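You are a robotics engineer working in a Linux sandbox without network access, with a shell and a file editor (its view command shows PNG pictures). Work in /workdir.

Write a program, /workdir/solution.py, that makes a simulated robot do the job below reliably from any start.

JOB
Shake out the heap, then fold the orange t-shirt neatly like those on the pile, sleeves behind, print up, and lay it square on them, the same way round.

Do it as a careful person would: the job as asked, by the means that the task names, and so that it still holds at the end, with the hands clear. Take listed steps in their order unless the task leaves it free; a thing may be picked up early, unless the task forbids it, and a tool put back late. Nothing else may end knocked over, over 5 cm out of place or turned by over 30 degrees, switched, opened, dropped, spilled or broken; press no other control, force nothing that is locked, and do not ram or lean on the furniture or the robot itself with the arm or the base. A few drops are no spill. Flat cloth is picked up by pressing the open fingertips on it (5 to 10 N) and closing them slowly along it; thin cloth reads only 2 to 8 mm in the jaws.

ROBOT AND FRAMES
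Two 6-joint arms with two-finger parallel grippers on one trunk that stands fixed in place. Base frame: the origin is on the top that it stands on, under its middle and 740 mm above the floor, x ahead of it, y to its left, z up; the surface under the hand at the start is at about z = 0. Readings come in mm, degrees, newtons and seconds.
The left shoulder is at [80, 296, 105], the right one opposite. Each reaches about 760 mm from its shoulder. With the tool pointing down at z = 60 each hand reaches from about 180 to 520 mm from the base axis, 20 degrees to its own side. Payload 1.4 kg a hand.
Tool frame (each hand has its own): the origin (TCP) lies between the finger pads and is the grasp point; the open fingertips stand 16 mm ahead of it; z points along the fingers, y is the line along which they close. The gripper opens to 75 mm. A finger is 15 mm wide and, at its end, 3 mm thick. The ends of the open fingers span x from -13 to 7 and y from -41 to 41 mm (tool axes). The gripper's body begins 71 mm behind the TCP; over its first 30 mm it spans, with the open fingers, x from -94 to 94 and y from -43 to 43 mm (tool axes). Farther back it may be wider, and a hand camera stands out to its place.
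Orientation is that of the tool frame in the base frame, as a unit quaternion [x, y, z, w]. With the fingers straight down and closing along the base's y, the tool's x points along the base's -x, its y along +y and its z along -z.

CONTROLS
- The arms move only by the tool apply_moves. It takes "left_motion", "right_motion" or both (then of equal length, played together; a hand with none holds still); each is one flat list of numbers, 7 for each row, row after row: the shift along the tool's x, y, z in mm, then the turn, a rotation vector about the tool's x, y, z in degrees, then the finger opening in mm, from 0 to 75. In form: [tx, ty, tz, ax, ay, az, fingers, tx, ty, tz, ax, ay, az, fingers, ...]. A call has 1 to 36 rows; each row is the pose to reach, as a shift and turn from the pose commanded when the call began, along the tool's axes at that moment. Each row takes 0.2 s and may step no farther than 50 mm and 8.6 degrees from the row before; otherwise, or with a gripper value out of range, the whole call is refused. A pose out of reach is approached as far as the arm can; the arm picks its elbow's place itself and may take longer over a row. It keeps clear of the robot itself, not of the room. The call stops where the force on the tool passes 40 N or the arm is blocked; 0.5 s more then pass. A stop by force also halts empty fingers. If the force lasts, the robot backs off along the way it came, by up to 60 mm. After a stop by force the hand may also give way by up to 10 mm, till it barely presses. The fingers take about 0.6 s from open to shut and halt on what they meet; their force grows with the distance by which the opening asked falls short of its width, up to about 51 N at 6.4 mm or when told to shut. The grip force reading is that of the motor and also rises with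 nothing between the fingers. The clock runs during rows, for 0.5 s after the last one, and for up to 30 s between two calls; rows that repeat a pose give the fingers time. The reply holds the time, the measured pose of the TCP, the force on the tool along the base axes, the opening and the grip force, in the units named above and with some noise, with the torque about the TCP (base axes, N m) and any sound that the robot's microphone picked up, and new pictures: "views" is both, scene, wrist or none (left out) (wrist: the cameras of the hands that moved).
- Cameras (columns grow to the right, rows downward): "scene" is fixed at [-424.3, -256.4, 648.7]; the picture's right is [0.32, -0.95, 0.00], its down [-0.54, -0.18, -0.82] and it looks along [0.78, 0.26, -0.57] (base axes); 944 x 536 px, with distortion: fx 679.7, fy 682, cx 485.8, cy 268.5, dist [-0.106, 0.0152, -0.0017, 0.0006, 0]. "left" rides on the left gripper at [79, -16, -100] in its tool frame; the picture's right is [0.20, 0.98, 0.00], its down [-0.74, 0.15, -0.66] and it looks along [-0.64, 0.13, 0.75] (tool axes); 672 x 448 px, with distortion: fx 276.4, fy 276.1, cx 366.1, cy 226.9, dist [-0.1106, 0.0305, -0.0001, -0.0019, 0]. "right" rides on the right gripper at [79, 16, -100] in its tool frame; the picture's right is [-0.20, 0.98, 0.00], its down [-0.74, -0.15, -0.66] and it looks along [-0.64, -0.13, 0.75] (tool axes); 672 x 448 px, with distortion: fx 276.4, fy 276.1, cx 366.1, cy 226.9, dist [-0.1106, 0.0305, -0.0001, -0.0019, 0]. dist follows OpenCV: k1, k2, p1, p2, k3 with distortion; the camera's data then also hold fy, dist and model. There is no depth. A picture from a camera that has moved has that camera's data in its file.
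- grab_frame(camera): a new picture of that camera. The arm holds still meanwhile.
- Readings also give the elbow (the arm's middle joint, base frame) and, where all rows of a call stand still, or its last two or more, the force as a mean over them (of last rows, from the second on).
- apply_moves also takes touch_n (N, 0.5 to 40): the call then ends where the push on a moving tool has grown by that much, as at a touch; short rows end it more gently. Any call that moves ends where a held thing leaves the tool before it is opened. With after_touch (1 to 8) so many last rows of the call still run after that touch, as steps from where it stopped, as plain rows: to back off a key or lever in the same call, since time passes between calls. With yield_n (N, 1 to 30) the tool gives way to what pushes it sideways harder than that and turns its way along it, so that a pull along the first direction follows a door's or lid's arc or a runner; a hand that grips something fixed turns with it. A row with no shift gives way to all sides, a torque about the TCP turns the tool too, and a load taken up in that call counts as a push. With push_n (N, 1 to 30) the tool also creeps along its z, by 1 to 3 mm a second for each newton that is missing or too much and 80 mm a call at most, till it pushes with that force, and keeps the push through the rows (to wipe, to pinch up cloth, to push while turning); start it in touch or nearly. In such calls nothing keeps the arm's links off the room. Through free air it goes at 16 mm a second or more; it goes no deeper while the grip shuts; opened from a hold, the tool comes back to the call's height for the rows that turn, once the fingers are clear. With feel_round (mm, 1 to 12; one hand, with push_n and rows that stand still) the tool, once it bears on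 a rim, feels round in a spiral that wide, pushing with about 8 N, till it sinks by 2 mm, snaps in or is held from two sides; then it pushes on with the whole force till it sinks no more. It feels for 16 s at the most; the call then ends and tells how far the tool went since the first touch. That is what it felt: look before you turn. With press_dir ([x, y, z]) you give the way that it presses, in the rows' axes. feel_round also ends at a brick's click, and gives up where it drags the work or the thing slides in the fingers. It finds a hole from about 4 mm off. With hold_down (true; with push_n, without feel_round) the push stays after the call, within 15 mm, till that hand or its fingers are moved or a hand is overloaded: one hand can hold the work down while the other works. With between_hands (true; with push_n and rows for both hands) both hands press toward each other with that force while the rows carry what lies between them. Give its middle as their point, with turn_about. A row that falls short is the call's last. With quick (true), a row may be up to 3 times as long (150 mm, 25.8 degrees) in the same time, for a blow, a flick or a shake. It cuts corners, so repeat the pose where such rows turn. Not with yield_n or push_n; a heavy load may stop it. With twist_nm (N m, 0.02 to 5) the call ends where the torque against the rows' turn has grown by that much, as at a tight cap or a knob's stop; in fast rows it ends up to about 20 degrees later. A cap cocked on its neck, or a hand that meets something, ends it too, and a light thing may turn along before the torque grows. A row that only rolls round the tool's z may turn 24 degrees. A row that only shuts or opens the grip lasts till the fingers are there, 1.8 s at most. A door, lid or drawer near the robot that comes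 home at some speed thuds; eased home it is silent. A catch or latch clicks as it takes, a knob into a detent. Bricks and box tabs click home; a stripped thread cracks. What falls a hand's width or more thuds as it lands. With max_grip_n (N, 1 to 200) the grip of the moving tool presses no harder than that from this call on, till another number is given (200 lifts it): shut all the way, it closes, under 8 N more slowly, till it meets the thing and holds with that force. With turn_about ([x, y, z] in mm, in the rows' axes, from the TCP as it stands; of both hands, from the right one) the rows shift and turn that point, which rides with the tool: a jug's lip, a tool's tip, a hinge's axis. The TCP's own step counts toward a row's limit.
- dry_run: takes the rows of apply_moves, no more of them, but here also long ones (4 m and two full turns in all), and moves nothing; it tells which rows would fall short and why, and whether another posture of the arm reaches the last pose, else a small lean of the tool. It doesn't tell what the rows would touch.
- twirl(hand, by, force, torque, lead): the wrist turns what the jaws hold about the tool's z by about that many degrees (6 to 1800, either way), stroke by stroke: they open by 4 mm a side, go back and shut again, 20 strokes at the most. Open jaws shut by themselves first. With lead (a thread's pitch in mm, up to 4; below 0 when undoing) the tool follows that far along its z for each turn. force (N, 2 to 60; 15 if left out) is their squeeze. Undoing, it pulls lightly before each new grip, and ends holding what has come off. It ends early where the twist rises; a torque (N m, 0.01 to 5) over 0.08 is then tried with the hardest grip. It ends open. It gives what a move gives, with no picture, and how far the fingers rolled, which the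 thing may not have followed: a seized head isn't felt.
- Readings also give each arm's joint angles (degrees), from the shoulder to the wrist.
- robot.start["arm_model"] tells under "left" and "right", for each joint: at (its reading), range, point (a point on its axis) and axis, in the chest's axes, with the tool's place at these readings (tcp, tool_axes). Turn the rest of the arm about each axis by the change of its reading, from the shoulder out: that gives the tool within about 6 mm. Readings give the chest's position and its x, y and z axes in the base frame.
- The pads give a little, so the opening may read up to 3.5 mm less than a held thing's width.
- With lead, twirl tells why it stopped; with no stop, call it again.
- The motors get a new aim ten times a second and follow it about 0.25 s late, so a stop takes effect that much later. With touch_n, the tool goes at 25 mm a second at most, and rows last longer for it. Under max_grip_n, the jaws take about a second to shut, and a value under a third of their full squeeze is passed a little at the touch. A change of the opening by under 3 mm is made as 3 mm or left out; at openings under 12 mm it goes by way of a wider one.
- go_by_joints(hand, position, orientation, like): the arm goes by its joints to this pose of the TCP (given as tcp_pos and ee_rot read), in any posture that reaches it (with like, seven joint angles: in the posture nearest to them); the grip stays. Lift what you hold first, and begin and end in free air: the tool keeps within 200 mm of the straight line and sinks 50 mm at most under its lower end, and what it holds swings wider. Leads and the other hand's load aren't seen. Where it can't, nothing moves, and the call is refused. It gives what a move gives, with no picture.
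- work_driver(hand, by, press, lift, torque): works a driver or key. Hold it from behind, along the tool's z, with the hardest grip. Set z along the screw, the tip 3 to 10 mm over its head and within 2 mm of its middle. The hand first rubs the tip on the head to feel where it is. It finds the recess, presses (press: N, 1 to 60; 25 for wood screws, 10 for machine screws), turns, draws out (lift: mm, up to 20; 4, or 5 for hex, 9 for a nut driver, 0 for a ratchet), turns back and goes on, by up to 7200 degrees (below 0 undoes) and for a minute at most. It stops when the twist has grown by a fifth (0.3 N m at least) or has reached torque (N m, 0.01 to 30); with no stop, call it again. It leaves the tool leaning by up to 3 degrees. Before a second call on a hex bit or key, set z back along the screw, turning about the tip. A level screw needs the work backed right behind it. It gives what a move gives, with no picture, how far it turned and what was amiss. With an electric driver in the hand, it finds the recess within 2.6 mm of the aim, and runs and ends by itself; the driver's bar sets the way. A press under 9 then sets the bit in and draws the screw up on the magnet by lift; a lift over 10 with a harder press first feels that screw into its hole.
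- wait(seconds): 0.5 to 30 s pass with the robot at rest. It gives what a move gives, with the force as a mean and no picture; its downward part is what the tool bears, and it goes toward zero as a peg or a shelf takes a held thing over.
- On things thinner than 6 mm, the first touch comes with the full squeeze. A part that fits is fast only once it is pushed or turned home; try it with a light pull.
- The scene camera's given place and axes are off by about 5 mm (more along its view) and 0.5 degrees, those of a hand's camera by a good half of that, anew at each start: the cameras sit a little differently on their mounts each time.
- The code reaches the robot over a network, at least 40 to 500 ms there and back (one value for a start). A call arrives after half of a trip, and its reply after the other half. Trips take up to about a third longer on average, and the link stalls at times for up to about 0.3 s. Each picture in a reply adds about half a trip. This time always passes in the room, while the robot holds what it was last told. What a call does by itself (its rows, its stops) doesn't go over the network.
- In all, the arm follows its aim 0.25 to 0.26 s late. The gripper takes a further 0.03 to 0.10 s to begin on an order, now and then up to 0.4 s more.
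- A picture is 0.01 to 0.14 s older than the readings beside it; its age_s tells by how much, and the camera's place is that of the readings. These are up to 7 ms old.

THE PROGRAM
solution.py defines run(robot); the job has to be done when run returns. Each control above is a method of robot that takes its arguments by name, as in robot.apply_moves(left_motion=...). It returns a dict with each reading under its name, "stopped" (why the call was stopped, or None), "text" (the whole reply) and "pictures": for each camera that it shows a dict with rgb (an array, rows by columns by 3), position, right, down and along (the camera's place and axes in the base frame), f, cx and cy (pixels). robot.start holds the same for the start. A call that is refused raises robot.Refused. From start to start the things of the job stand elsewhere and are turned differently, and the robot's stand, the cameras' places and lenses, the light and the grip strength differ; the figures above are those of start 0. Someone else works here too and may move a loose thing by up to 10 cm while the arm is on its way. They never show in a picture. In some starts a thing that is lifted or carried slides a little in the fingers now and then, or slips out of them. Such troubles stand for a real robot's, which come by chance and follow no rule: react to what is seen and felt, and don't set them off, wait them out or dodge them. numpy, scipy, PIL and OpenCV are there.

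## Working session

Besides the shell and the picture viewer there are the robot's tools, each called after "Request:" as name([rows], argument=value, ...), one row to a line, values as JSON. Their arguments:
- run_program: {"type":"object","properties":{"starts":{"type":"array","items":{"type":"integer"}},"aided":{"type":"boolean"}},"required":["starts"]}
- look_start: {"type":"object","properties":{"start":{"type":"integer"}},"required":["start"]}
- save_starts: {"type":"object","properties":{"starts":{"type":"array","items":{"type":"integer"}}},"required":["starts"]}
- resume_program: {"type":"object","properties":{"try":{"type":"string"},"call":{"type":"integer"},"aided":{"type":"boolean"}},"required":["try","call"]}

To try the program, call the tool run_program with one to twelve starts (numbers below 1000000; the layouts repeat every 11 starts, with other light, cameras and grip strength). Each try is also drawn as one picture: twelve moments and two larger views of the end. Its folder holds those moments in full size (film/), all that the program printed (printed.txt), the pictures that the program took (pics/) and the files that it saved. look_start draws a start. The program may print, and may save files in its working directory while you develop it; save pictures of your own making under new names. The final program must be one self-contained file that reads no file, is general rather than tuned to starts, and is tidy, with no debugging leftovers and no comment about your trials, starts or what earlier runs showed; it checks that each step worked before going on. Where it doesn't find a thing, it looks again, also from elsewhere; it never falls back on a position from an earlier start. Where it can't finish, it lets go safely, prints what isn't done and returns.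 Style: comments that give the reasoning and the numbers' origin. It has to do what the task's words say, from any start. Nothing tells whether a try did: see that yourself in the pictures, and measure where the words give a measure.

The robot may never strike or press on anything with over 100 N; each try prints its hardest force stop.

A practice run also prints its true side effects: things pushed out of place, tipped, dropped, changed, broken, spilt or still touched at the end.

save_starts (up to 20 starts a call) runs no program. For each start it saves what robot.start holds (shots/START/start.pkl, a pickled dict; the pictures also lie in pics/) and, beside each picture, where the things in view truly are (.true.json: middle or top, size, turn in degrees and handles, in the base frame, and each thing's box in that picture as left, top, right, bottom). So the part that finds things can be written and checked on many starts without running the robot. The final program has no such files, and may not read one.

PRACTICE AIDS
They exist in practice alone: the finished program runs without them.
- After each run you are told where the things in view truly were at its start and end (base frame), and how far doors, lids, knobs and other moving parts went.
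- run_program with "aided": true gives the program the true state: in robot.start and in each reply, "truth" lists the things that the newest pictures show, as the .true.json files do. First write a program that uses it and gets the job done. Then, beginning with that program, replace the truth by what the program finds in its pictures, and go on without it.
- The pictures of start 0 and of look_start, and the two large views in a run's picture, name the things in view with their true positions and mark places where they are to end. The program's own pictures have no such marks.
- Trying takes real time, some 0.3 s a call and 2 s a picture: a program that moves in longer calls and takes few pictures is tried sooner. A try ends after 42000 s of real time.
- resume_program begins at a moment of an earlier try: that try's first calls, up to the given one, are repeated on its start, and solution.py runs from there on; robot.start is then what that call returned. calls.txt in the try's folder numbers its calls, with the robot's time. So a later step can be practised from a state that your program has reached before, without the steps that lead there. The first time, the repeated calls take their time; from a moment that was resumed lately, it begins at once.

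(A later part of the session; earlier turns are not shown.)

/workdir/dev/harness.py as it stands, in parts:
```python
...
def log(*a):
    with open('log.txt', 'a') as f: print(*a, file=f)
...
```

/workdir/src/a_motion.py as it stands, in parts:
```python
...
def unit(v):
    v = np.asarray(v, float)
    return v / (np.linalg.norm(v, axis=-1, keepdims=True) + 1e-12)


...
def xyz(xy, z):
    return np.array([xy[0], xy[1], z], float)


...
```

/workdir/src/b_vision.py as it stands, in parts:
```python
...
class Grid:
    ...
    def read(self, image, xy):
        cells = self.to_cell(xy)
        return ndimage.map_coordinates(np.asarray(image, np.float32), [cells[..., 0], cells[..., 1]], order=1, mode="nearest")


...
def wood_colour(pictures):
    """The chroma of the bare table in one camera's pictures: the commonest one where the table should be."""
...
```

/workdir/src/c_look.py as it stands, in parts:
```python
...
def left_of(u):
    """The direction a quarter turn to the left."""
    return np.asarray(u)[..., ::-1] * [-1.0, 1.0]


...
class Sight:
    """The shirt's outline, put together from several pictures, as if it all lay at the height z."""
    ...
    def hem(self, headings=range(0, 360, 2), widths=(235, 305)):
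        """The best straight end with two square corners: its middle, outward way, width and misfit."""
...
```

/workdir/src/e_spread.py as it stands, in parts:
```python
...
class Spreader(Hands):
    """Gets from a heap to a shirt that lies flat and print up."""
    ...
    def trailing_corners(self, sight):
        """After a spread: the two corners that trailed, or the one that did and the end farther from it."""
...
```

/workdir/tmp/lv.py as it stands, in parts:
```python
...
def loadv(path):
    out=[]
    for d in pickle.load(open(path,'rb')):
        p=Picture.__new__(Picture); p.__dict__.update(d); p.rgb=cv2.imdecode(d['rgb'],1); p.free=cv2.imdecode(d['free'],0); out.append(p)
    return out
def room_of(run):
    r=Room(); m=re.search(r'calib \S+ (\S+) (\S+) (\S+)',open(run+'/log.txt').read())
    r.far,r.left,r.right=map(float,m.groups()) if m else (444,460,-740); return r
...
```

```bash
cd /workdir; cat src/e_spread.py; cat dev/harness.py; cat dev/mk.sh
```

```text
# ---------------------------------------------------------------- shaking out

# The shirt, measured lying flat (mm): its body's width, and from the collar's tips to the print's middle.
BODY, PRINT_DOWN = 280.0, 126.0


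class Flat:
    """What is seen of a shirt that was laid out along x with its collar toward `toward`."""

    def __init__(self, sight, toward):
        self.sight = sight
        self.top, self.up, yoke_misfit = sight.yoke(toward)
        self.hem, self.down, self.width, hem_misfit = sight.hem(heading(-toward) + np.arange(-30, 31, 2))
        emblem, area = sight.emblem()
        self.face_up = area > 2500          # the whole print covers 4000 mm2
        # A flat yoke fits to 2 mm, a bunched one to 3 or more; the print tells a shoulder from the collar.
        self.good_yoke = yoke_misfit < 2.9 and (
            not self.face_up or np.linalg.norm(self.top - PRINT_DOWN * self.up - emblem) < 22)
        self.good_hem = hem_misfit < 4.2
        self.whole = sight.area > 70000
        log('  flat: yoke %.1f hem %.1f W %.0f print %.0f' % (yoke_misfit, hem_misfit, self.width, area), (self.top - PRINT_DOWN * self.up - emblem) if self.face_up else '')

    def shoulder(self, across):
        """A place to pinch on the shoulder, so far to the left of the collar's middle."""
        return self.sight.border(self.top - 70 * self.up + across * left_of(self.up), self.up) - 20 * self.up


class Spreader(Hands):
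    """Gets from a heap to a shirt that lies flat and print up."""

    def best_grasps(self, grasps, turning=0.0):
        """The grasps, with either hand turned a little where it can't otherwise get there."""
        found = []
        for turns in sorted(itertools.product((0, 35, -35), repeat=len(grasps)), key=np.count_nonzero):
            tried = {h: (spot, closing + t) for (h, (spot, closing)), t in zip(grasps.items(), turns)}
            found.append((self.pinch_postures(tried, turning)[1] + 50 * np.count_nonzero(turns), tried))
            if found[-1][0] < 150:
                break
        return min(found, key=lambda f: f[0])

    def corner_grasp(self, sight, corner):
        way = sight.inward(corner)
        spot = corner + 17 * way
        return np.minimum(spot, [self.room.far - 42, np.inf]), heading(way) + 90

    def pair(self, grasps):
        return dict(zip(HANDS, sorted(grasps, key=lambda g: -g[0][1])))

    def shake_by_one(self, sight, point):
        """Hangs the shirt from the outline's point nearest to this one that a hand can take, and trails it out."""
        for corner in sorted(sight.outline[::12], key=lambda p: np.linalg.norm(p - point)):
            for h in sorted(HANDS, key=lambda h: -SIDE[h] * (corner[1] - self.middle)):
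                cost, grasp = self.best_grasps({h: self.corner_grasp(sight, corner)})
                if cost < 200:
                    show(sight, 'trail', [grasp[h][0]], spy=self.robot)
                    self.pinch(grasp, hover=90)
                    self.trail(h)
                    return h
        raise Trouble("no hand can get at the shirt")

    def spread_by(self, sight, corners):
        """Draws the shirt taut between two corners and lays it down with the rest trailing toward the wall."""
        grasps = self.best_grasps(self.pair([self.corner_grasp(sight, c) for c in corners]))[1]
        show(sight, 'spread', [g[0] for g in grasps.values()], spy=self.robot)
        self.pinch(grasps)
        line = Line(self)
        line.hang(280, 350, 445)
        log('span', line.span)
        x = np.interp(line.span, [260, 440], [135, 185])        # a long line has to clear the arms' feet
        line.lay([(self.room.far - 45, 300), (330, 240), (x + 10, 90), (x, 14)])

    def lay_out(self, sight, grasps, longest, length):
        """Hangs the shirt by its hem or shoulders, `length` long, and lays it away from the robot.

        It is longer than the table is deep, so a pleat across its middle takes up the rest."""
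        grasps = self.best_grasps(self.pair(grasps))[1]
        show(sight, 'lay%d' % length, [g[0] for g in grasps.values()], spy=self.robot)
        self.pinch(grasps, opening=36)
        line = Line(self)
        line.hang(280, length + 35, longest)
        log('span', line.span)
        self.shake(HANDS, 1)
        near, far = 112.0, self.room.far - 62
        back = (length - 5 - (far - near)) / 2          # the pleat is three layers thick
        turn_at = near + 0.55 * length
        line.lay([(near, length), (near + 60, length - 60), (turn_at, 0.45 * length),
                  (turn_at - back, 0.45 * length - back), (far, 10)])

    def lay_by_hem(self, sight, middle, down, width):
        self.lay_out(sight, [(sight.border(middle - 45 * down + side * (width / 2 - 22) * left_of(down), down) - 18 * down,
                              heading(down)) for side in (1, -1)], BODY + 5, 365)

    def trailing_corners(self, sight):
        """After a spread: the two corners that trailed, or the one that did and the end farther from it."""
        ends = sight.ends()
        along = unit(ends[0] - ends[1])
        beyond = (sight.outline - ends[0]) @ -left_of(along)
        if beyond.max() < 70:
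            return None
        trailing = sight.outline[beyond > max(50, beyond.max() - 130)]
        corners = [trailing[(trailing @ (side * along - 1.2 * left_of(along))).argmax()] for side in (1, -1)]
        if 200 < np.linalg.norm(corners[0] - corners[1]) < 310 and np.linalg.norm(ends[0] - ends[1]) > 380:
            return corners, True
        tip = sight.outline[beyond.argmax()]
        return [tip, max(ends, key=lambda end: np.linalg.norm(end - tip))], False

    def shake_out(self, sight, rounds=14):
        """Hanging from any point, a shirt's lowest point is a corner; held by two corners it shows others.

        That leads from corner to corner to the hem, by which the whole shirt can be laid flat."""
        last, tail, spreads, lays = None, None, 0, 0
        for _ in range(rounds):
            try:
                flat = Flat(sight, direction(180 if last == "hem" else 0)) if last in ("hem", "shoulders") else None
                if flat and flat.whole and flat.face_up and flat.good_yoke and flat.good_hem:
                    return flat
                middle, down, width, misfit = sight.hem()
                ends = sight.ends()
                corners = self.trailing_corners(sight) if last == "spread" and spreads < 4 else None
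                log('  after', last, 'hem %.1f W %.0f area %.0f ends %.0f' % (misfit, width, sight.area, np.linalg.norm(ends[0] - ends[1])), corners)
                if flat and flat.whole and flat.good_yoke and lays < 4 and (last == "hem") != flat.face_up:
                    # Laid from the near end, the shirt turns over; from the far end it keeps its face.
                    last, lays = "shoulders", lays + 1
                    self.lay_out(sight, [(flat.shoulder(side * 105), heading(flat.up)) for side in (1, -1)], 240, 335)
                elif misfit < 4.0 and width > 245 and sight.area > (70000 if flat else 50000) and lays < 4:
                    last, lays = "hem", lays + 1
                    self.lay_by_hem(sight, middle, down, width)
                elif corners and corners[1] and lays < 4:
                    last, lays = "hem", lays + 1
                    self.lay_out(sight, [self.corner_grasp(sight, c) for c in corners[0]], BODY + 5, 365)
                elif corners or last in ("trail", "trail again") and np.linalg.norm(ends[0] - ends[1]) > (400 if last == "trail" else 340):
                    last, spreads = "spread", spreads + 1
                    self.spread_by(sight, corners[0] if corners else ends)
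                else:
                    point = ends[HANDS.index(tail)] if last in ("trail", "trail again") else max(
                        ends, key=lambda end: np.linalg.norm(end - sight.centre))
                    last, spreads, lays = "trail again" if last in ("trail", "trail again") else "trail", 0, 0
                    tail = OTHER[self.shake_by_one(sight, point)]
            except Trouble as trouble:
                log('TROUBLE', trouble)
                last = None
                self.put_down()
            if time.time() - T0 > LIMIT:
                break
            sight = self.survey()
        raise Trouble("the shirt could not be laid flat")

    def put_down(self):
        """Lowers whatever the hands still hold to the middle of the table and lets go."""
        self.anchor()
        holding = [h for h in HANDS if self.arms[h].grip == 0 and self.holds(h)]
        low = [h for h in HANDS if self.arms[h].tip()[2] < 60]
        if low:
            self.move({h: self.raised(h, 70) for h in low})
        idle = [h for h in HANDS if h not in holding]
        if holding:
            if idle:
                self.move({**dict.fromkeys(idle, PARKED), "grip": OPEN})
            self.move({h: self.natural(h, (240, self.middle + SIDE[h] * 130), 40) for h in holding})
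            self.release(holding)


# ================================================================ development harness
import os, pickle, time, traceback, re
START = int(re.search(r'start(\d+)', os.getcwd()).group(1)) if re.search(r'start(\d+)', os.getcwd()) else -1
T0 = time.time()
np.set_printoptions(suppress=True, linewidth=170, precision=1)
def log(*a):
    with open('log.txt', 'a') as f: print(*a, file=f)
class Spy:
    def __init__(s, robot): s.r, s.start, s.Refused, s.n, s.truth = robot, robot.start, robot.Refused, 0, None
    def __getattr__(s, name):
        def call(**kw):
            r = getattr(s.r, name)(**kw); s.n += 1
            if name != 'grab_frame':
                rows = max([len(kw.get(h + '_motion', ())) // 7 for h in HANDS])
                log('#%d %s %d rows t=%.1f wall=%.0f %s' % (s.n, name[:5], rows, r.get('time', -1), time.time() - T0, r.get('stopped') or ''),
                    *['| %s %s F%s o%.1f g%.0f' % (h[0], np.round(r[h + '_tcp_pos']), np.round(r[h + '_ft_force']), r[h + '_opening'], r[h + '_grip_force']) for h in HANDS if h + '_motion' in kw],
                    *[k for k in r if ' hand ' in k or 'sound' in k or 'heard' in k])
            for t in (r.get("truth") or [] if name == "grab_frame" else []):
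                if 'orange' in t['name']:
                    s.truth = t
                    log('#%d   truth' % s.n, {k: t[k] for k in t if k in ('own_corners', 'neck', 'lies_open', 'top_z', 'size', 'yaw')})
            return r
        return call
def mosaic(sight, z=3):
    pts = sight.grid.at(z); acc = 0; ws = 1e-6
    for p in sight.pictures:
        w = (p.sample(p.free, pts) > 0) * (p.place[2] / np.linalg.norm(pts - p.place, axis=-1)) ** 12
        acc = acc + w[..., None] * p.sample(p.rgb, pts); ws = ws + w
    return np.ascontiguousarray((acc / ws[..., None]).astype(np.uint8)[..., ::-1])
COUNT = [0]
def show(sight, tag, marks=(), lines=(), spy=None, grid=None, z=3):
    COUNT[0] += 1
    big = Sight.__new__(Sight); big.grid = grid or Grid((0, 470), (-330, 330), 1.0); big.pictures = sight.pictures
    im = mosaic(big, z); px = lambda p: tuple(int(round(v)) for v in big.grid.to_cell(np.asarray(p)[:2])[::-1])
    for p in sight.outline[::4]: cv2.circle(im, px(p), 0, (0, 255, 0))
    for m in marks: cv2.circle(im, px(m), 5, (255, 0, 0), 2)
    for l in lines: cv2.polylines(im, [np.array([px(p) for p in l])], True, (255, 255, 0), 1)
    if spy and spy.truth and 'own_corners' in spy.truth:
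        for n, c in zip(('h', 'h', 's', 's', 'n'), spy.truth['own_corners'] + [spy.truth['neck']]):
            cv2.putText(im, n, np.add(px(c), (-4, 4)), 0, .5, (255, 255, 255), 1)
    cv2.imwrite('v%02d_%s.jpg' % (COUNT[0], tag), im)
    with open('v%02d.pkl' % COUNT[0], 'wb') as f:
        pickle.dump([dict(p.__dict__, rgb=cv2.imencode('.png', p.rgb)[1], free=cv2.imencode('.png', p.free)[1]) for p in sight.pictures], f)
    log('  view', COUNT[0], tag, 'call', spy.n if spy else '', 'area %.0f unseen %.2f' % (sight.area, sight.unseen))
def save_state(w):
    with open('/workdir/dev/state/%d.pkl' % START, 'wb') as f:
        pickle.dump((w.room.__dict__, {h: {k: v for k, v in w.arms[h].__dict__.items() if k != 'room'} for h in HANDS}), f)
def resume(cls, spy):
    w = cls.__new__(cls); w.robot, w.reply, w.room = spy, spy.start, Room()
    room, arms = pickle.load(open('/workdir/dev/state/%d.pkl' % START, 'rb')); w.room.__dict__.update(room); w.arms = {}
    for h in HANDS:
        a = w.arms[h] = Arm.__new__(Arm); a.__dict__.update(arms[h]); a.room = w.room
    w.adrift = set(HANDS); w.anchor()
    for h in HANDS:
        w.arms[h].grip = OPEN if w.reply[h + '_opening'] > 15 else 0.0
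    return w
def run(robot):
    try: experiment(Spy(robot))
    except Exception:
        log(traceback.format_exc()); print(traceback.format_exc()[-300:])
#!/bin/bash
# mk.sh experiment-file [extra src files]
cd /workdir
( echo 'import os; os.environ["OPENBLAS_NUM_THREADS"]="1"; os.environ["OMP_NUM_THREADS"]="1"'; cat src/[a-z]_*.py ${@:2} dev/harness.py $1 ) > solution.py; python3 -m py_compile solution.py && wc -l solution.py
```

```bash
cd /workdir; cat dev/e9.py
```

```text
LIMIT = 3000
F = 83.
def hanging(w, spy, tag):
    cv2.imwrite('h%02d_%s.jpg' % (COUNT[0], tag), w.grab('scene')['rgb'][..., ::-1])
def begin(spy):
    w = Spreader(spy)
    pics = [w.picture(c, spy.start['pictures'][c]) for c in ('left', 'right', 'scene')]
    for q in ([22, -8, 92, 84, 90, -60], [-5, -14, 102, 64, 90, 50], SURVEY):
        w.go({h: np.array(q, float) for h in HANDS}, {'hold': HANDS, 'rows': 2})
        pics += [w.picture(h) for h in HANDS]
    pics.append(w.picture('scene'))
    for c in ('left', 'right', 'scene'):
        own = [p for p in pics if (p.hand or 'scene') == c]; w.wood[c] = wood_colour(own)
        for p in own: p.wood = w.wood[c]
    n = calibrate(pics, w.arms); measure_room(pics, w.room)
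    log('calib', n, w.room.far, w.room.left, w.room.right, w.wood)
    save_state(w)
    with open('calib.pkl', 'wb') as f: pickle.dump([dict(p.__dict__, rgb=cv2.imencode('.png', p.rgb)[1], free=cv2.imencode('.png', p.free)[1]) for p in pics], f)
    return w, Sight(pics[-3:-1], w.room, 10)
def first_fold(w, flat, spy):
    s = flat.sight; v = left_of(flat.down)
    hem = s.border(flat.hem - 45 * flat.down + F * v, flat.down) - 18 * flat.down
    gs = {'left': (hem, heading(v)), 'right': (flat.shoulder(-F), heading(left_of(flat.up)))}
    turning = 90 if flat.up[0] < 0 else -90
    show(s, 'faceup', [g[0] for g in gs.values()], [flat.top + YOKE @ [flat.up, left_of(flat.up)]], spy=spy); log('cost', w.pinch_postures(gs, turning)[1])
    w.pinch(gs, opening=36, turning=turning); line = Line(w); line.hang(260, 340, 362); log('span', line.span)
    w.shake(HANDS, 1, 60); hanging(w, spy, 'fold1')
    line.lay([(140, 305), (130, 265), (w.room.far - 62, 10)], 20)
class Strip:
    def __init__(self, sight, up):
        out = left_of(up); along = sight.outline @ up
        edge = np.array([sight.border(sight.centre + (t - sight.centre @ up) * up, out) for t in np.linspace(along.min() + 40, along.max() - 70, 12)])
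        slope, offset = np.polyfit(edge @ up, edge @ out, 1)
        self.up = unit(up + slope * out); self.inward = -left_of(self.up)
        self.top, _, self.misfit = sight.yoke(self.up, YOKE[np.abs(YOKE[:, 1]) <= 70])
        self.half = (self.top - offset * out) @ self.inward; self.origin = self.top - self.half * self.inward
        self.length = (self.top - sight.border(self.top - 200 * self.up, -self.up)) @ self.up
        self.widths = [(sight.border(self.at(t, 40), self.inward) - self.origin) @ self.inward for t in (70, 130, 200, 280, self.length - 35)]
        log('strip half %.0f length %.0f misfit %.1f' % (self.half, self.length, self.misfit), np.round(self.widths))
    def at(self, down, across): return self.origin - down * self.up + across * self.inward
def fold_over(w, travel, peak, land, tilt=0.0):
    """travel: {hand: xy vector}"""
    a = {h: w.arms[h].tip() for h in travel}; R = {h: w.arms[h].orientation() for h in travel}; steps = []
    for f in (.08, .2, .35, .5, .65, .8, .92, 1):
        st = {'pace': .55}
        for h, d in travel.items():
            n = np.linalg.norm(d); z = min(peak[h], 6 + .95 * n * f, land + .9 * n * (1 - f))
            st[h] = (xyz(a[h][:2] + f * d, z), turn(tilt * f * unit(np.cross([0, 0, 1.], xyz(d, 0)))) @ R[h])
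        steps.append(st)
    w.go(*steps[:4]); w.check_hold(list(travel)); hanging(w, w.robot, 'mid'); w.go(*steps[4:]); w.check_hold(list(travel))
    w.release(list(travel), 28, 30 * unit(sum(travel.values())), 55)
def second_fold(w, s, spy, var):
    st = Strip(s, direction(-90)); W = np.clip(2 * st.half, 166, 186); n = st.inward
    hem = s.border(st.at(st.length - 24, W), n) - 13 * n
    rel = s.outline - st.origin; part = s.outline[(rel @ st.up > -230)]; b = (part - st.origin) @ n
    cuff = part[b > b.max() - 30].mean(0); sleeve = s.border(cuff - 40 * n, n) - 14 * n; sleeve = sleeve + n * min(0, (sleeve[0] - 108) / -n[0])
    gs = {'left': (hem, heading(n)), 'right': (sleeve, heading(n))}; cost, gs = w.best_grasps(gs); log('cost', cost)
    show(s, 'fold1', [hem, sleeve, st.top], [[st.at(0, 0), st.at(st.length, 0), st.at(st.length, W), st.at(0, W)]], spy=spy)
    w.pinch(gs, opening=30, toward=-n)
    d = {h: (w.arms[h].tip()[:2] - st.origin) @ n - W for h in HANDS}; log('flaps', d)
    fold_over(w, {h: -2 * d[h] * n for h in HANDS}, {h: 22 + .55 * d[h] for h in HANDS}, 20, 15)
def half_fold(w, s, spy, var):
    st = Strip(s, direction(-90)); u, n = st.up, st.inward; mid = st.widths[2] / 2; fold = st.length / 2 + 12
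    if '2' in var:
        spots = [s.border(st.at(70, b), u) - 20 * u for b in (20, st.widths[0] - 20)]
        cost, gs = w.best_grasps({h: (p, heading(n)) for h, p in zip(HANDS, spots)}); log('cost', cost)
        show(s, 'strip', spots, spy=spy); w.pinch(gs, opening=36)
    else:
        spot = s.border(st.at(70, mid), u) - 15 * u; cost, gs = w.best_grasps({'left': (spot, heading(u))}); log('cost', cost)
        show(s, 'strip', [spot], spy=spy); w.pinch(gs, opening=34, toward=-u)
    travel = {h: -2 * ((w.arms[h].tip()[:2] - st.at(fold, 0)) @ u) * u for h in gs}
    fold_over(w, travel, dict.fromkeys(gs, 135 if 'H' in var else 75 if 'L' in var else 100), 26, 0 if '2' in var else 55)
    return -u
class Packet:
    def __init__(self, sight, up):
        xy = sight.grid.xy[sight.mask]; best = None
        for u in direction(heading(up) + np.arange(-40, 41, 1.)).T:
            low, high = np.percentile(xy @ np.array([u, left_of(u)]).T, [1, 99], axis=0)
            if best is None or np.prod(high - low) < best[0]: best = (np.prod(high - low), u, low, high)
        _, self.up, low, high = best; self.size = (high - low) / .98 + 3; self.centre = (low + high) / 2 @ [self.up, left_of(self.up)]
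        log('packet', self.centre, heading(self.up), self.size, 'fill %.2f' % (sight.area / np.prod(self.size)))
    def box(self): return self.centre + np.array([[-1, -1], [-1, 1], [1, 1], [1, -1]]) * self.size / 2 @ [self.up, left_of(self.up)]
def tow_plan(w, pk, goal, goal_up, leads):
    best = None; t = np.linspace(0, 1, 41)[:, None]
    for lead in leads:
        d = np.min(pk.size / 2 / (np.abs(direction(lead)) + 1e-6)) - 12; behind = 72 ** 2 / d + 10
        e0, e1 = direction(heading(pk.up) + lead), direction(heading(goal_up) + lead); a0, a1 = pk.centre - behind * e0, goal - behind * e1; D = np.linalg.norm(a1 - a0)
        for k0, k1 in itertools.product((.15, .3, .45, .6, .8, 1.), (.05, .1, .2, .3, .45, .6)):
            p = [a0, a0 + k0 * D * e0, a1 - k1 * D * e1, a1]
            axle = (1 - t) ** 3 * p[0] + 3 * t * (1 - t) ** 2 * p[1] + 3 * t * t * (1 - t) * p[2] + t ** 3 * p[3]
            e = unit((1 - t) ** 2 * (p[1] - p[0]) + 2 * t * (1 - t) * (p[2] - p[1]) + t * t * (p[3] - p[2]))
            yaw = np.degrees(np.unwrap(np.arctan2(e[:, 1], e[:, 0]))) - lead; up = direction(yaw).T; centre = axle + behind * e
            far = centre[:, 0] + np.abs(up) @ pk.size / 2 - (w.room.far - 10)
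            cost = 3 * np.maximum(far, 0).max() ** 2
            for foot, r in ((w.arms['right'].base, 62), (w.arms['left'].base, 62), (np.zeros(2), 62)):
                rel = foot - centre; gap = np.linalg.norm(np.maximum(np.abs(np.c_[(rel * up).sum(1), (rel * left_of(up)).sum(1)]) - pk.size / 2, 0), axis=1)
                cost += 3 * np.maximum(r - gap, 0).max() ** 2
            step = np.linalg.norm(np.diff(axle, axis=0), axis=1) + 1e-6; near = np.linalg.norm(centre - goal, axis=1)[1:] < 200
            cost += (np.diff(yaw) ** 2 / step * (1 + 5 * near)).sum()
            if best is None or cost < best[0]: best = (cost, lead, centre + d * e, yaw, centre, d)
    log('tow plan cost %.0f lead %.0f' % best[:2]); return best
def tow(w, s, pk, goal, goal_up, leads, top, lift, tilt, spy):
    h = 'right'; cost, lead, grip, yaw, centre, d = tow_plan(w, pk, goal, goal_up, leads); e = direction(heading(pk.up) + lead)
    edge = s.border(pk.centre, e); show(s, 'packet', [edge], [pk.box(), np.vstack([grip, grip[::-1]])], spy=spy, z=12)
    w.scoop(h, edge, -e, tilt, 16 if tilt > 30 else 8, 62 if tilt > 30 else 50); w.check_hold([h]); R = w.arms[h].orientation(); g0 = w.arms[h].tip()[:2]
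    rel = (g0 - pk.centre) @ e; log('grip at %.0f planned %.0f' % (rel, d)); steps = []
    pick = [k for k in range(41) if k % 4 == 0 or abs(yaw[k] - yaw[k - 1]) > 4]
    for k in pick[1:]:
        e = direction(yaw[k] + lead); left = np.linalg.norm(np.diff(centre[k:], axis=0), axis=1).sum(); tip = centre[k] + rel * e
        z = np.interp(left, [0, 70, 300, 370], [top + 16, top + lift, top + lift, 25]) if top else 22 - 8 * (k == 40)
        tip = tip - .35 * max(0, z - top - 20) * e
        steps.append({h: (xyz(tip, z), turn([0, 0, yaw[k] - yaw[0]]) @ R), 'pace': .5})
    w.go({h: w.raised(h, 22), 'pace': .5}, *steps[:-3]); hanging(w, spy, 'tow'); w.go(*steps[-3:]); w.check_hold([h]); log('tip', w.arms[h].tip(), 'wanted', steps[-1][h][0])
    back = -w.arms[h].orientation()[:, 2]; tip = w.arms[h].tip(); R = w.arms[h].orientation()
    w.go({h: (tip + [0, 0, 6], R), 'grip': 26., 'rows': 3}, {h: (tip + 50 * back, R), 'pace': .4}, {h: (tip + 50 * back + [0, 0, 90], R)})
def aim(w, h, target, height, offset):
    arm = w.arms[h]; lens_at = arm.lens_at + arm.mount_shift; lens = turn(arm.mount_turn) @ arm.lens_axes; ray = lens @ unit([0, -.42, 1.])
    def task(tcp, axes):
        place = tcp + axes @ lens_at
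        return np.hstack([300 * (axes @ ray - unit(target - place)), (place - target - xyz(offset, height)) * [.3, .3, .5]])
    out = heading(target[:2] - arm.base)
    found = [w.solve({h: task}, {h: np.array([-SIDE[h] * out, -20, 100, 80, 90, r]), OTHER[h]: PARKED}) for r in (-90, 0, 90)]
    return min(found, key=lambda f: f[1])
def look_pile(w, spy, tag, centre, c):
    ps = []
    for off in (-70 * c, 70 * c):
        q, cost = aim(w, 'right', xyz(centre, 40), 380, off); w.travel(q, OPEN); spy.wait(seconds=.5); ps.append(w.picture('right')); log('aim cost %.0f' % cost, ps[-1].place, q['right'])
    ps.append(w.picture('scene')); x, y = centre; g = Grid((x - 200, x + 200), (y - 280, y + 280), 1.0)
    box = centre + np.array([[-1, -1], [-1, 1], [1, 1], [1, -1]]) * [99.5, 90] @ [c, left_of(c)]
    s = Sight.__new__(Sight); s.pictures = ps; s.outline = np.zeros((0, 2)); s.area = 0; s.unseen = 0
    show(s, tag, [], [box], spy=spy, grid=g, z=52 if tag == 'end' else 38)
def fold_all(w, flat, spy, var, centre, c):
    first_fold(w, flat, spy); s = w.survey(6)
    second_fold(w, s, spy, var); s = w.survey(8)
    up = half_fold(w, s, spy, var); s = w.survey(12); pk = Packet(s, up); hanging(w, spy, 'packet')
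    if 'S' in var:
        tow(w, s, pk, np.array([215., -100]), c, [180], 0, 0, 15, spy); s = w.survey(12); pk = Packet(s, c)
        tow(w, s, pk, centre, c, range(-170, -85, 8), 41, 30, 15, spy)
    else: tow(w, s, pk, centre, c, [180], 41, 75 if 'U' in var else 28, 50, spy)
    look_pile(w, spy, 'end', centre, c)
def experiment(spy):
    var = VARIANTS[START]; log('variant', var)
    w, s = begin(spy)
    pile = [t for t in spy.start['truth'] if 'blue' in t['name']][0]; c = direction(pile['yaw'] + 90); centre = np.array(pile['centre'][:2])
    look_pile(w, spy, 'pile', centre, c)
    fold_all(w, w.shake_out(w.survey(10)), spy, var, centre, c)
VARIANTS = {-1: 'HS', 0: 'HS', 2: 'LB', 3: '2B', 5: 'LS', 6: 'HBU', 7: '2S', 8: 'MB', 9: 'HBU', 10: 'MB', 11: 'LS', 13: '2BU', 15: 'MS'}
```

```bash
cd /workdir; cat tmp/lv.py; cat tmp/mont.py; ls runs | tail -15; for s in 0 2 3 5 6 7 8 9 10 11 13 15; do echo -n "$s: "; ls runs/012_start$s 2>/dev/null | grep '^v.*jpg' | tr '\n' ' '; echo; done
```

```text
import os,time,sys,glob,re,ast; ns={}
exec(open('/workdir/solution.py').read(),ns); globals().update(ns)
def loadv(path):
    out=[]
    for d in pickle.load(open(path,'rb')):
        p=Picture.__new__(Picture); p.__dict__.update(d); p.rgb=cv2.imdecode(d['rgb'],1); p.free=cv2.imdecode(d['free'],0); out.append(p)
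    return out
def room_of(run):
    r=Room(); m=re.search(r'calib \S+ (\S+) (\S+) (\S+)',open(run+'/log.txt').read())
    r.far,r.left,r.right=map(float,m.groups()) if m else (444,460,-740); return r
def truths(run):
    out={}; t=None
    for l in open(run+'/log.txt'):
        if '   truth' in l:
            try: t=ast.literal_eval(l[l.index('{'):])
            except Exception: pass
        m=re.match(r'\s+view (\d+) (\S+)',l)
        if m: out[int(m.group(1))]=(m.group(2),t)
    return out
import sys,glob,cv2,numpy as np,os
# mont.py out cols width files...
out=sys.argv[1]; cols=int(sys.argv[2]); W=int(sys.argv[3]); ims=[]
fs=sys.argv[4:]
H=None
for f in fs:
    im=cv2.imread(f)
    if H is None: H=int(W*im.shape[0]/im.shape[1])
    s=min(W/im.shape[1],H/im.shape[0]); im=cv2.resize(im,None,fx=s,fy=s,interpolation=cv2.INTER_AREA if s<1 else cv2.INTER_CUBIC)
    c=np.zeros((H,W,3),np.uint8); c[:min(H,im.shape[0]),:min(W,im.shape[1])]=im[:H,:W]
    parts=f.split('/'); run=[p for p in parts if '_start' in p]
    cv2.putText(c,(run[0].replace('start','') if run else '')+' '+os.path.basename(f)[:-4],(3,14),0,.5,(0,255,255),1); ims.append(c)
while len(ims)%cols: ims.append(np.zeros_like(ims[0]))
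cv2.imwrite(out,np.vstack([np.hstack(ims[i:i+cols]) for i in range(0,len(ims),cols)]))
011_start2
011_start3
011_start5
012_start0
012_start10
012_start11
012_start13
012_start15
012_start2
012_start3
012_start5
012_start6
012_start7
012_start8
012_start9
0: v01_heap.jpg v02_trail1.jpg v03_ends.jpg v04_hem.jpg v05_faceup.jpg 
2: v01_heap.jpg v02_trail1.jpg v03_ends.jpg v04_corner.jpg v05_hem.jpg v06_faceup.jpg v07_strip.jpg v08_packet.jpg v09_pile.jpg 
3: v01_heap.jpg v02_trail1.jpg v03_hem.jpg v04_corner.jpg v05_corner.jpg v06_corner.jpg v07_corner.jpg 
5: v01_heap.jpg v02_trail1.jpg v03_ends.jpg v04_hem.jpg v05_faceup.jpg v06_fold1.jpg 
6: v01_heap.jpg v02_ends.jpg v03_corner.jpg v04_corner.jpg v05_sleeves.jpg v06_hem.jpg v07_faceup.jpg v08_strip.jpg v09_pile.jpg 
7: v01_heap.jpg v02_trail1.jpg v03_ends.jpg v04_corner.jpg v05_hem.jpg v06_faceup.jpg v07_fold1.jpg v08_strip.jpg v09_packet.jpg v10_pile.jpg 
8: v01_heap.jpg v02_trail1.jpg v03_ends.jpg v04_sleeves.jpg v05_hem.jpg v06_faceup.jpg v07_strip.jpg v08_packet.jpg v09_pile.jpg 
9: v01_heap.jpg v02_ends.jpg v03_corner.jpg v04_corner.jpg v05_hem.jpg v06_faceup.jpg 
10: v01_heap.jpg v02_ends.jpg v03_sleeves.jpg v04_corner.jpg v05_corner.jpg v06_corner.jpg 
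11: v01_heap.jpg v02_trail1.jpg v03_ends.jpg v04_corner.jpg v05_sleeves.jpg v06_hem.jpg v07_faceup.jpg 
13: v01_heap.jpg v02_trail1.jpg v03_ends.jpg v04_sleeves.jpg v05_hem.jpg v06_faceup.jpg 
15: v01_heap.jpg v02_trail1.jpg v03_ends.jpg v04_hem.jpg v05_faceup.jpg v06_fold1.jpg v07_strip.jpg v08_pile.jpg 
```

```bash
cd /workdir; python3 tmp/mont.py tmp/m.jpg 5 400 runs/012_start{2/v04_corner,2/v05_hem,3/v04_corner,3/v05_corner,3/v06_corner,6/v03_corner,6/v04_corner,6/v05_sleeves,6/v06_hem,7/v04_corner,7/v05_hem,8/v04_sleeves,8/v05_hem,9/v03_corner,9/v04_corner,9/v05_hem,10/v03_sleeves,10/v04_corner,10/v05_corner,10/v06_corner,11/v04_corner,11/v05_sleeves,11/v06_hem,13/v04_sleeves,13/v05_hem}.jpg
```

```text
(no output)
```

View /workdir/tmp/m.jpg

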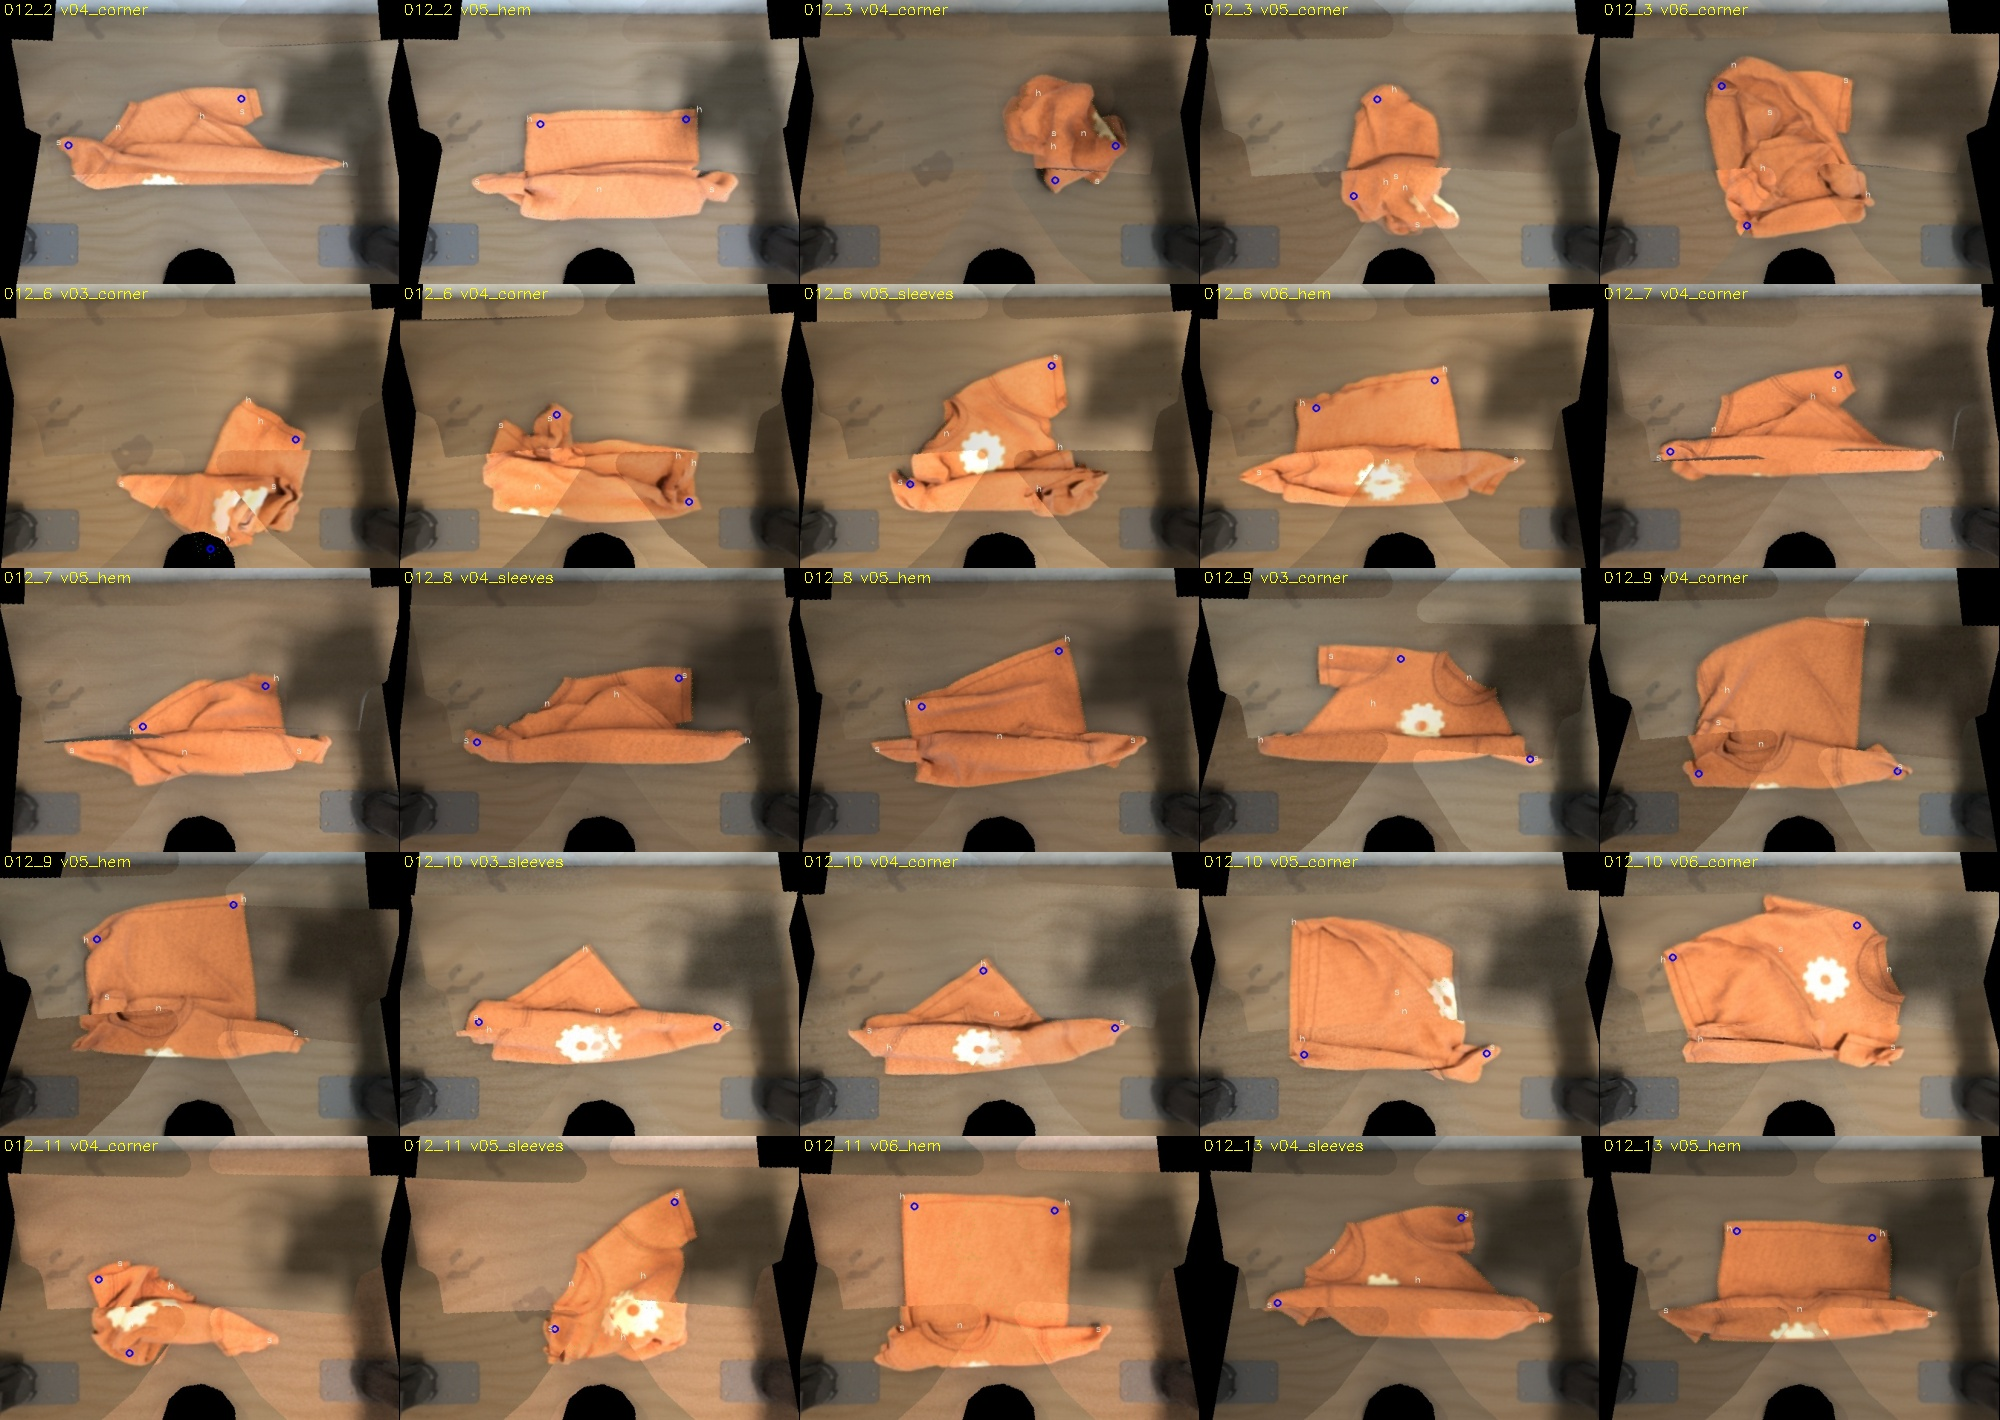

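```bash
cd /workdir; python3 - <<'E'
import re
s=open('src/e_spread.py').read()
a=s.index('    def trailing_corners'); b=s.index('    def shake_out')
s=s[:a]+'''    def trailing_corners(self, sight):
        """After a spread: the two corners of the hem if they trailed, else the one that did and the end farther from it."""
        ends = sight.ends()
        along = unit(ends[0] - ends[1])
        beyond = (sight.outline - ends[0]) @ -left_of(along)
        if beyond.max() < 70:
            return None
        trailing = sight.outline[beyond > max(50, beyond.max() - 130)]
        corners = [trailing[(trailing @ (side * along - 1.2 * left_of(along))).argmax()] for side in (1, -1)]
        # A trailing sleeve leaves a notch at the armpit; the hem's end has none.
        hull = cv2.convexHull(trailing.astype(np.float32))
        notch = max(cv2.pointPolygonTest(hull, tuple(map(float, p)), True) for p in trailing)
        log('  notch %.0f' % notch)
        if notch < 17 and 200 < np.linalg.norm(corners[0] - corners[1]) < 310 and np.linalg.norm(ends[0] - ends[1]) > 380:
            return corners, True
        tip = max(corners, key=lambda corner: corner @ -left_of(along))
        return [tip, max(ends, key=lambda end: np.linalg.norm(end - tip))], False

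'''+s[b:]
open('src/e_spread.py','w').write(s)
s=open('dev/e9.py').read()
s=s.replace("np.clip(2 * st.half, 166, 186)","np.clip(2 * st.half, 168, 178)")
s=s.replace("xyz(centre, 40), 380, off","xyz(centre, 40), 340, off")
open('dev/e9.py','w').write(s)
E
dev/mk.sh dev/e9.py; cd tmp; cat > t20.py <<'E'
exec(open('lv.py').read())
ns['log']=lambda *a: print(*a,end=' ')
for r,vs in {2:(4,5),6:(5,6),7:(4,5),8:(4,5),9:(3,4,5),10:(3,4,5),11:(5,6),13:(4,5)}.items():
    run='../runs/012_start%d'%r
    for v in vs:
        ps=loadv(run+'/v%02d.pkl'%v)
        for p in ps: p.wood=wood_colour([p])
        s=Sight(ps,room_of(run)); print(r,v,end=' '); c=Spreader.trailing_corners(None,s); print(np.round(c[0]).tolist(),c[1], 'hem %.1f'%s.hem()[3])
E
python3 t20.py
```

```text
1235 solution.py
2 4   notch 4 [[300.0, 114.0], [322.0, -92.0]] True hem 6.4
2 5   notch 7 [[280.0, 114.0], [290.0, -160.0]] True hem 2.3
6 5   notch 3 [[276.0, 92.0], [348.0, -102.0]] False hem 5.6
6 6   notch 9 [[280.0, 168.0], [332.0, -72.0]] True hem 3.7
7 4   notch 25 [[336.0, -72.0], [196.0, 232.0]] False hem 5.1
7 5   notch 7 [[228.0, 94.0], [290.0, -122.0]] True hem 6.1
8 4   notch 8 [[290.0, 54.0], [304.0, -148.0]] True hem 6.0
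8 5   notch 6 [[252.0, 152.0], [354.0, -110.0]] True hem 5.4
9 3   notch 30 [[340.0, 132.0], [152.0, -234.0]] False hem 4.8
9 4   notch 15 [[304.0, 170.0], [388.0, -12.0]] True hem 5.0
9 5   notch 3 [[398.0, -72.0], [330.0, 192.0]] False hem 3.6
10 3   notch 17 [[314.0, 22.0], [180.0, -216.0]] False hem 5.2
10 4   notch 4 [[290.0, 22.0], [170.0, 246.0]] False hem 5.9
10 5   notch 6 [[304.0, -88.0], [352.0, 176.0]] False hem 2.5
11 5   notch 8 [[316.0, -20.0], [96.0, 84.0]] False hem 5.0
11 6   notch 2 [[366.0, 162.0], [360.0, -112.0]] False hem 2.3
13 4   notch 35 [[348.0, -118.0], [182.0, 222.0]] False hem 5.4
13 5   notch 4 [[328.0, 120.0], [314.0, -144.0]] True hem 2.3
```

```bash
cd /workdir; python3 - <<'E'
s=open('src/e_spread.py').read()
s=s.replace("def trailing_corners(self, sight):","def trailing_corners(self, sight, by_sleeves):")
s=s.replace("        if notch < 17 and 200 <","        if by_sleeves and notch < 17 and 200 <")
s=s.replace("self.trailing_corners(sight) if last","self.trailing_corners(sight, spreads > 1) if last")
open('src/e_spread.py','w').write(s)
E
dev/mk.sh dev/e9.py; cd tmp; timeout 500 python3 t19.py 2>&1 | tail -30 | cut -c1-200
```

```text
1235 solution.py
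-- trail
  crowd left row 0 of 14 9 idx 9 [299. 236. 109.]
  crowd right row 0 of 14 10 idx 9 [ 298. -237.  113.]
   time 18
-- spread
   time 18
Traceback (most recent call last):
  File "/workdir/tmp/t19.py", line 17, in <module>
    for r,k in (('012_start7',4),('012_start7',5),('012_start8',5),('012_start10',3),('012_start9',3),('012_start13',4)): print(r,k,w.trailing_corners(view(r,k)))
                                                                                                                                    ~~~~~~~~~~~~~~~~~~^^^^^^^^^^^
TypeError: Spreader.trailing_corners() missing 1 required positional argument: 'by_sleeves'
```

```bash
cd /workdir/tmp; sed -i 's/w.trailing_corners(view(r,k))/w.trailing_corners(view(r,k),True)/' t19.py; timeout 500 python3 t19.py 2>&1 | tail -40 | cut -c1-160
```

```text
012_start13 4 ([array([ 348., -118.]), array([182., 222.])], False)
-- hem
   time 22
-- shoulders
   time 20
-- fold1
   time 24
-- fold1 far
   time 24
-- fold2
   time 13
-- halfH
   time 14
-- half2
   time 16
-- towB 179
   time 32
-- tug1
   time 24
-- tug2
   time 18
-- look
   time 13
-- towB 220
   time 27
-- tug1
   time 20
-- tug2
   time 17
-- look
   time 13
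-- towB 80
   time 23
-- tug1
   time 19
-- tug2
   time 23
-- look
   time 13
23.247222185134888
```

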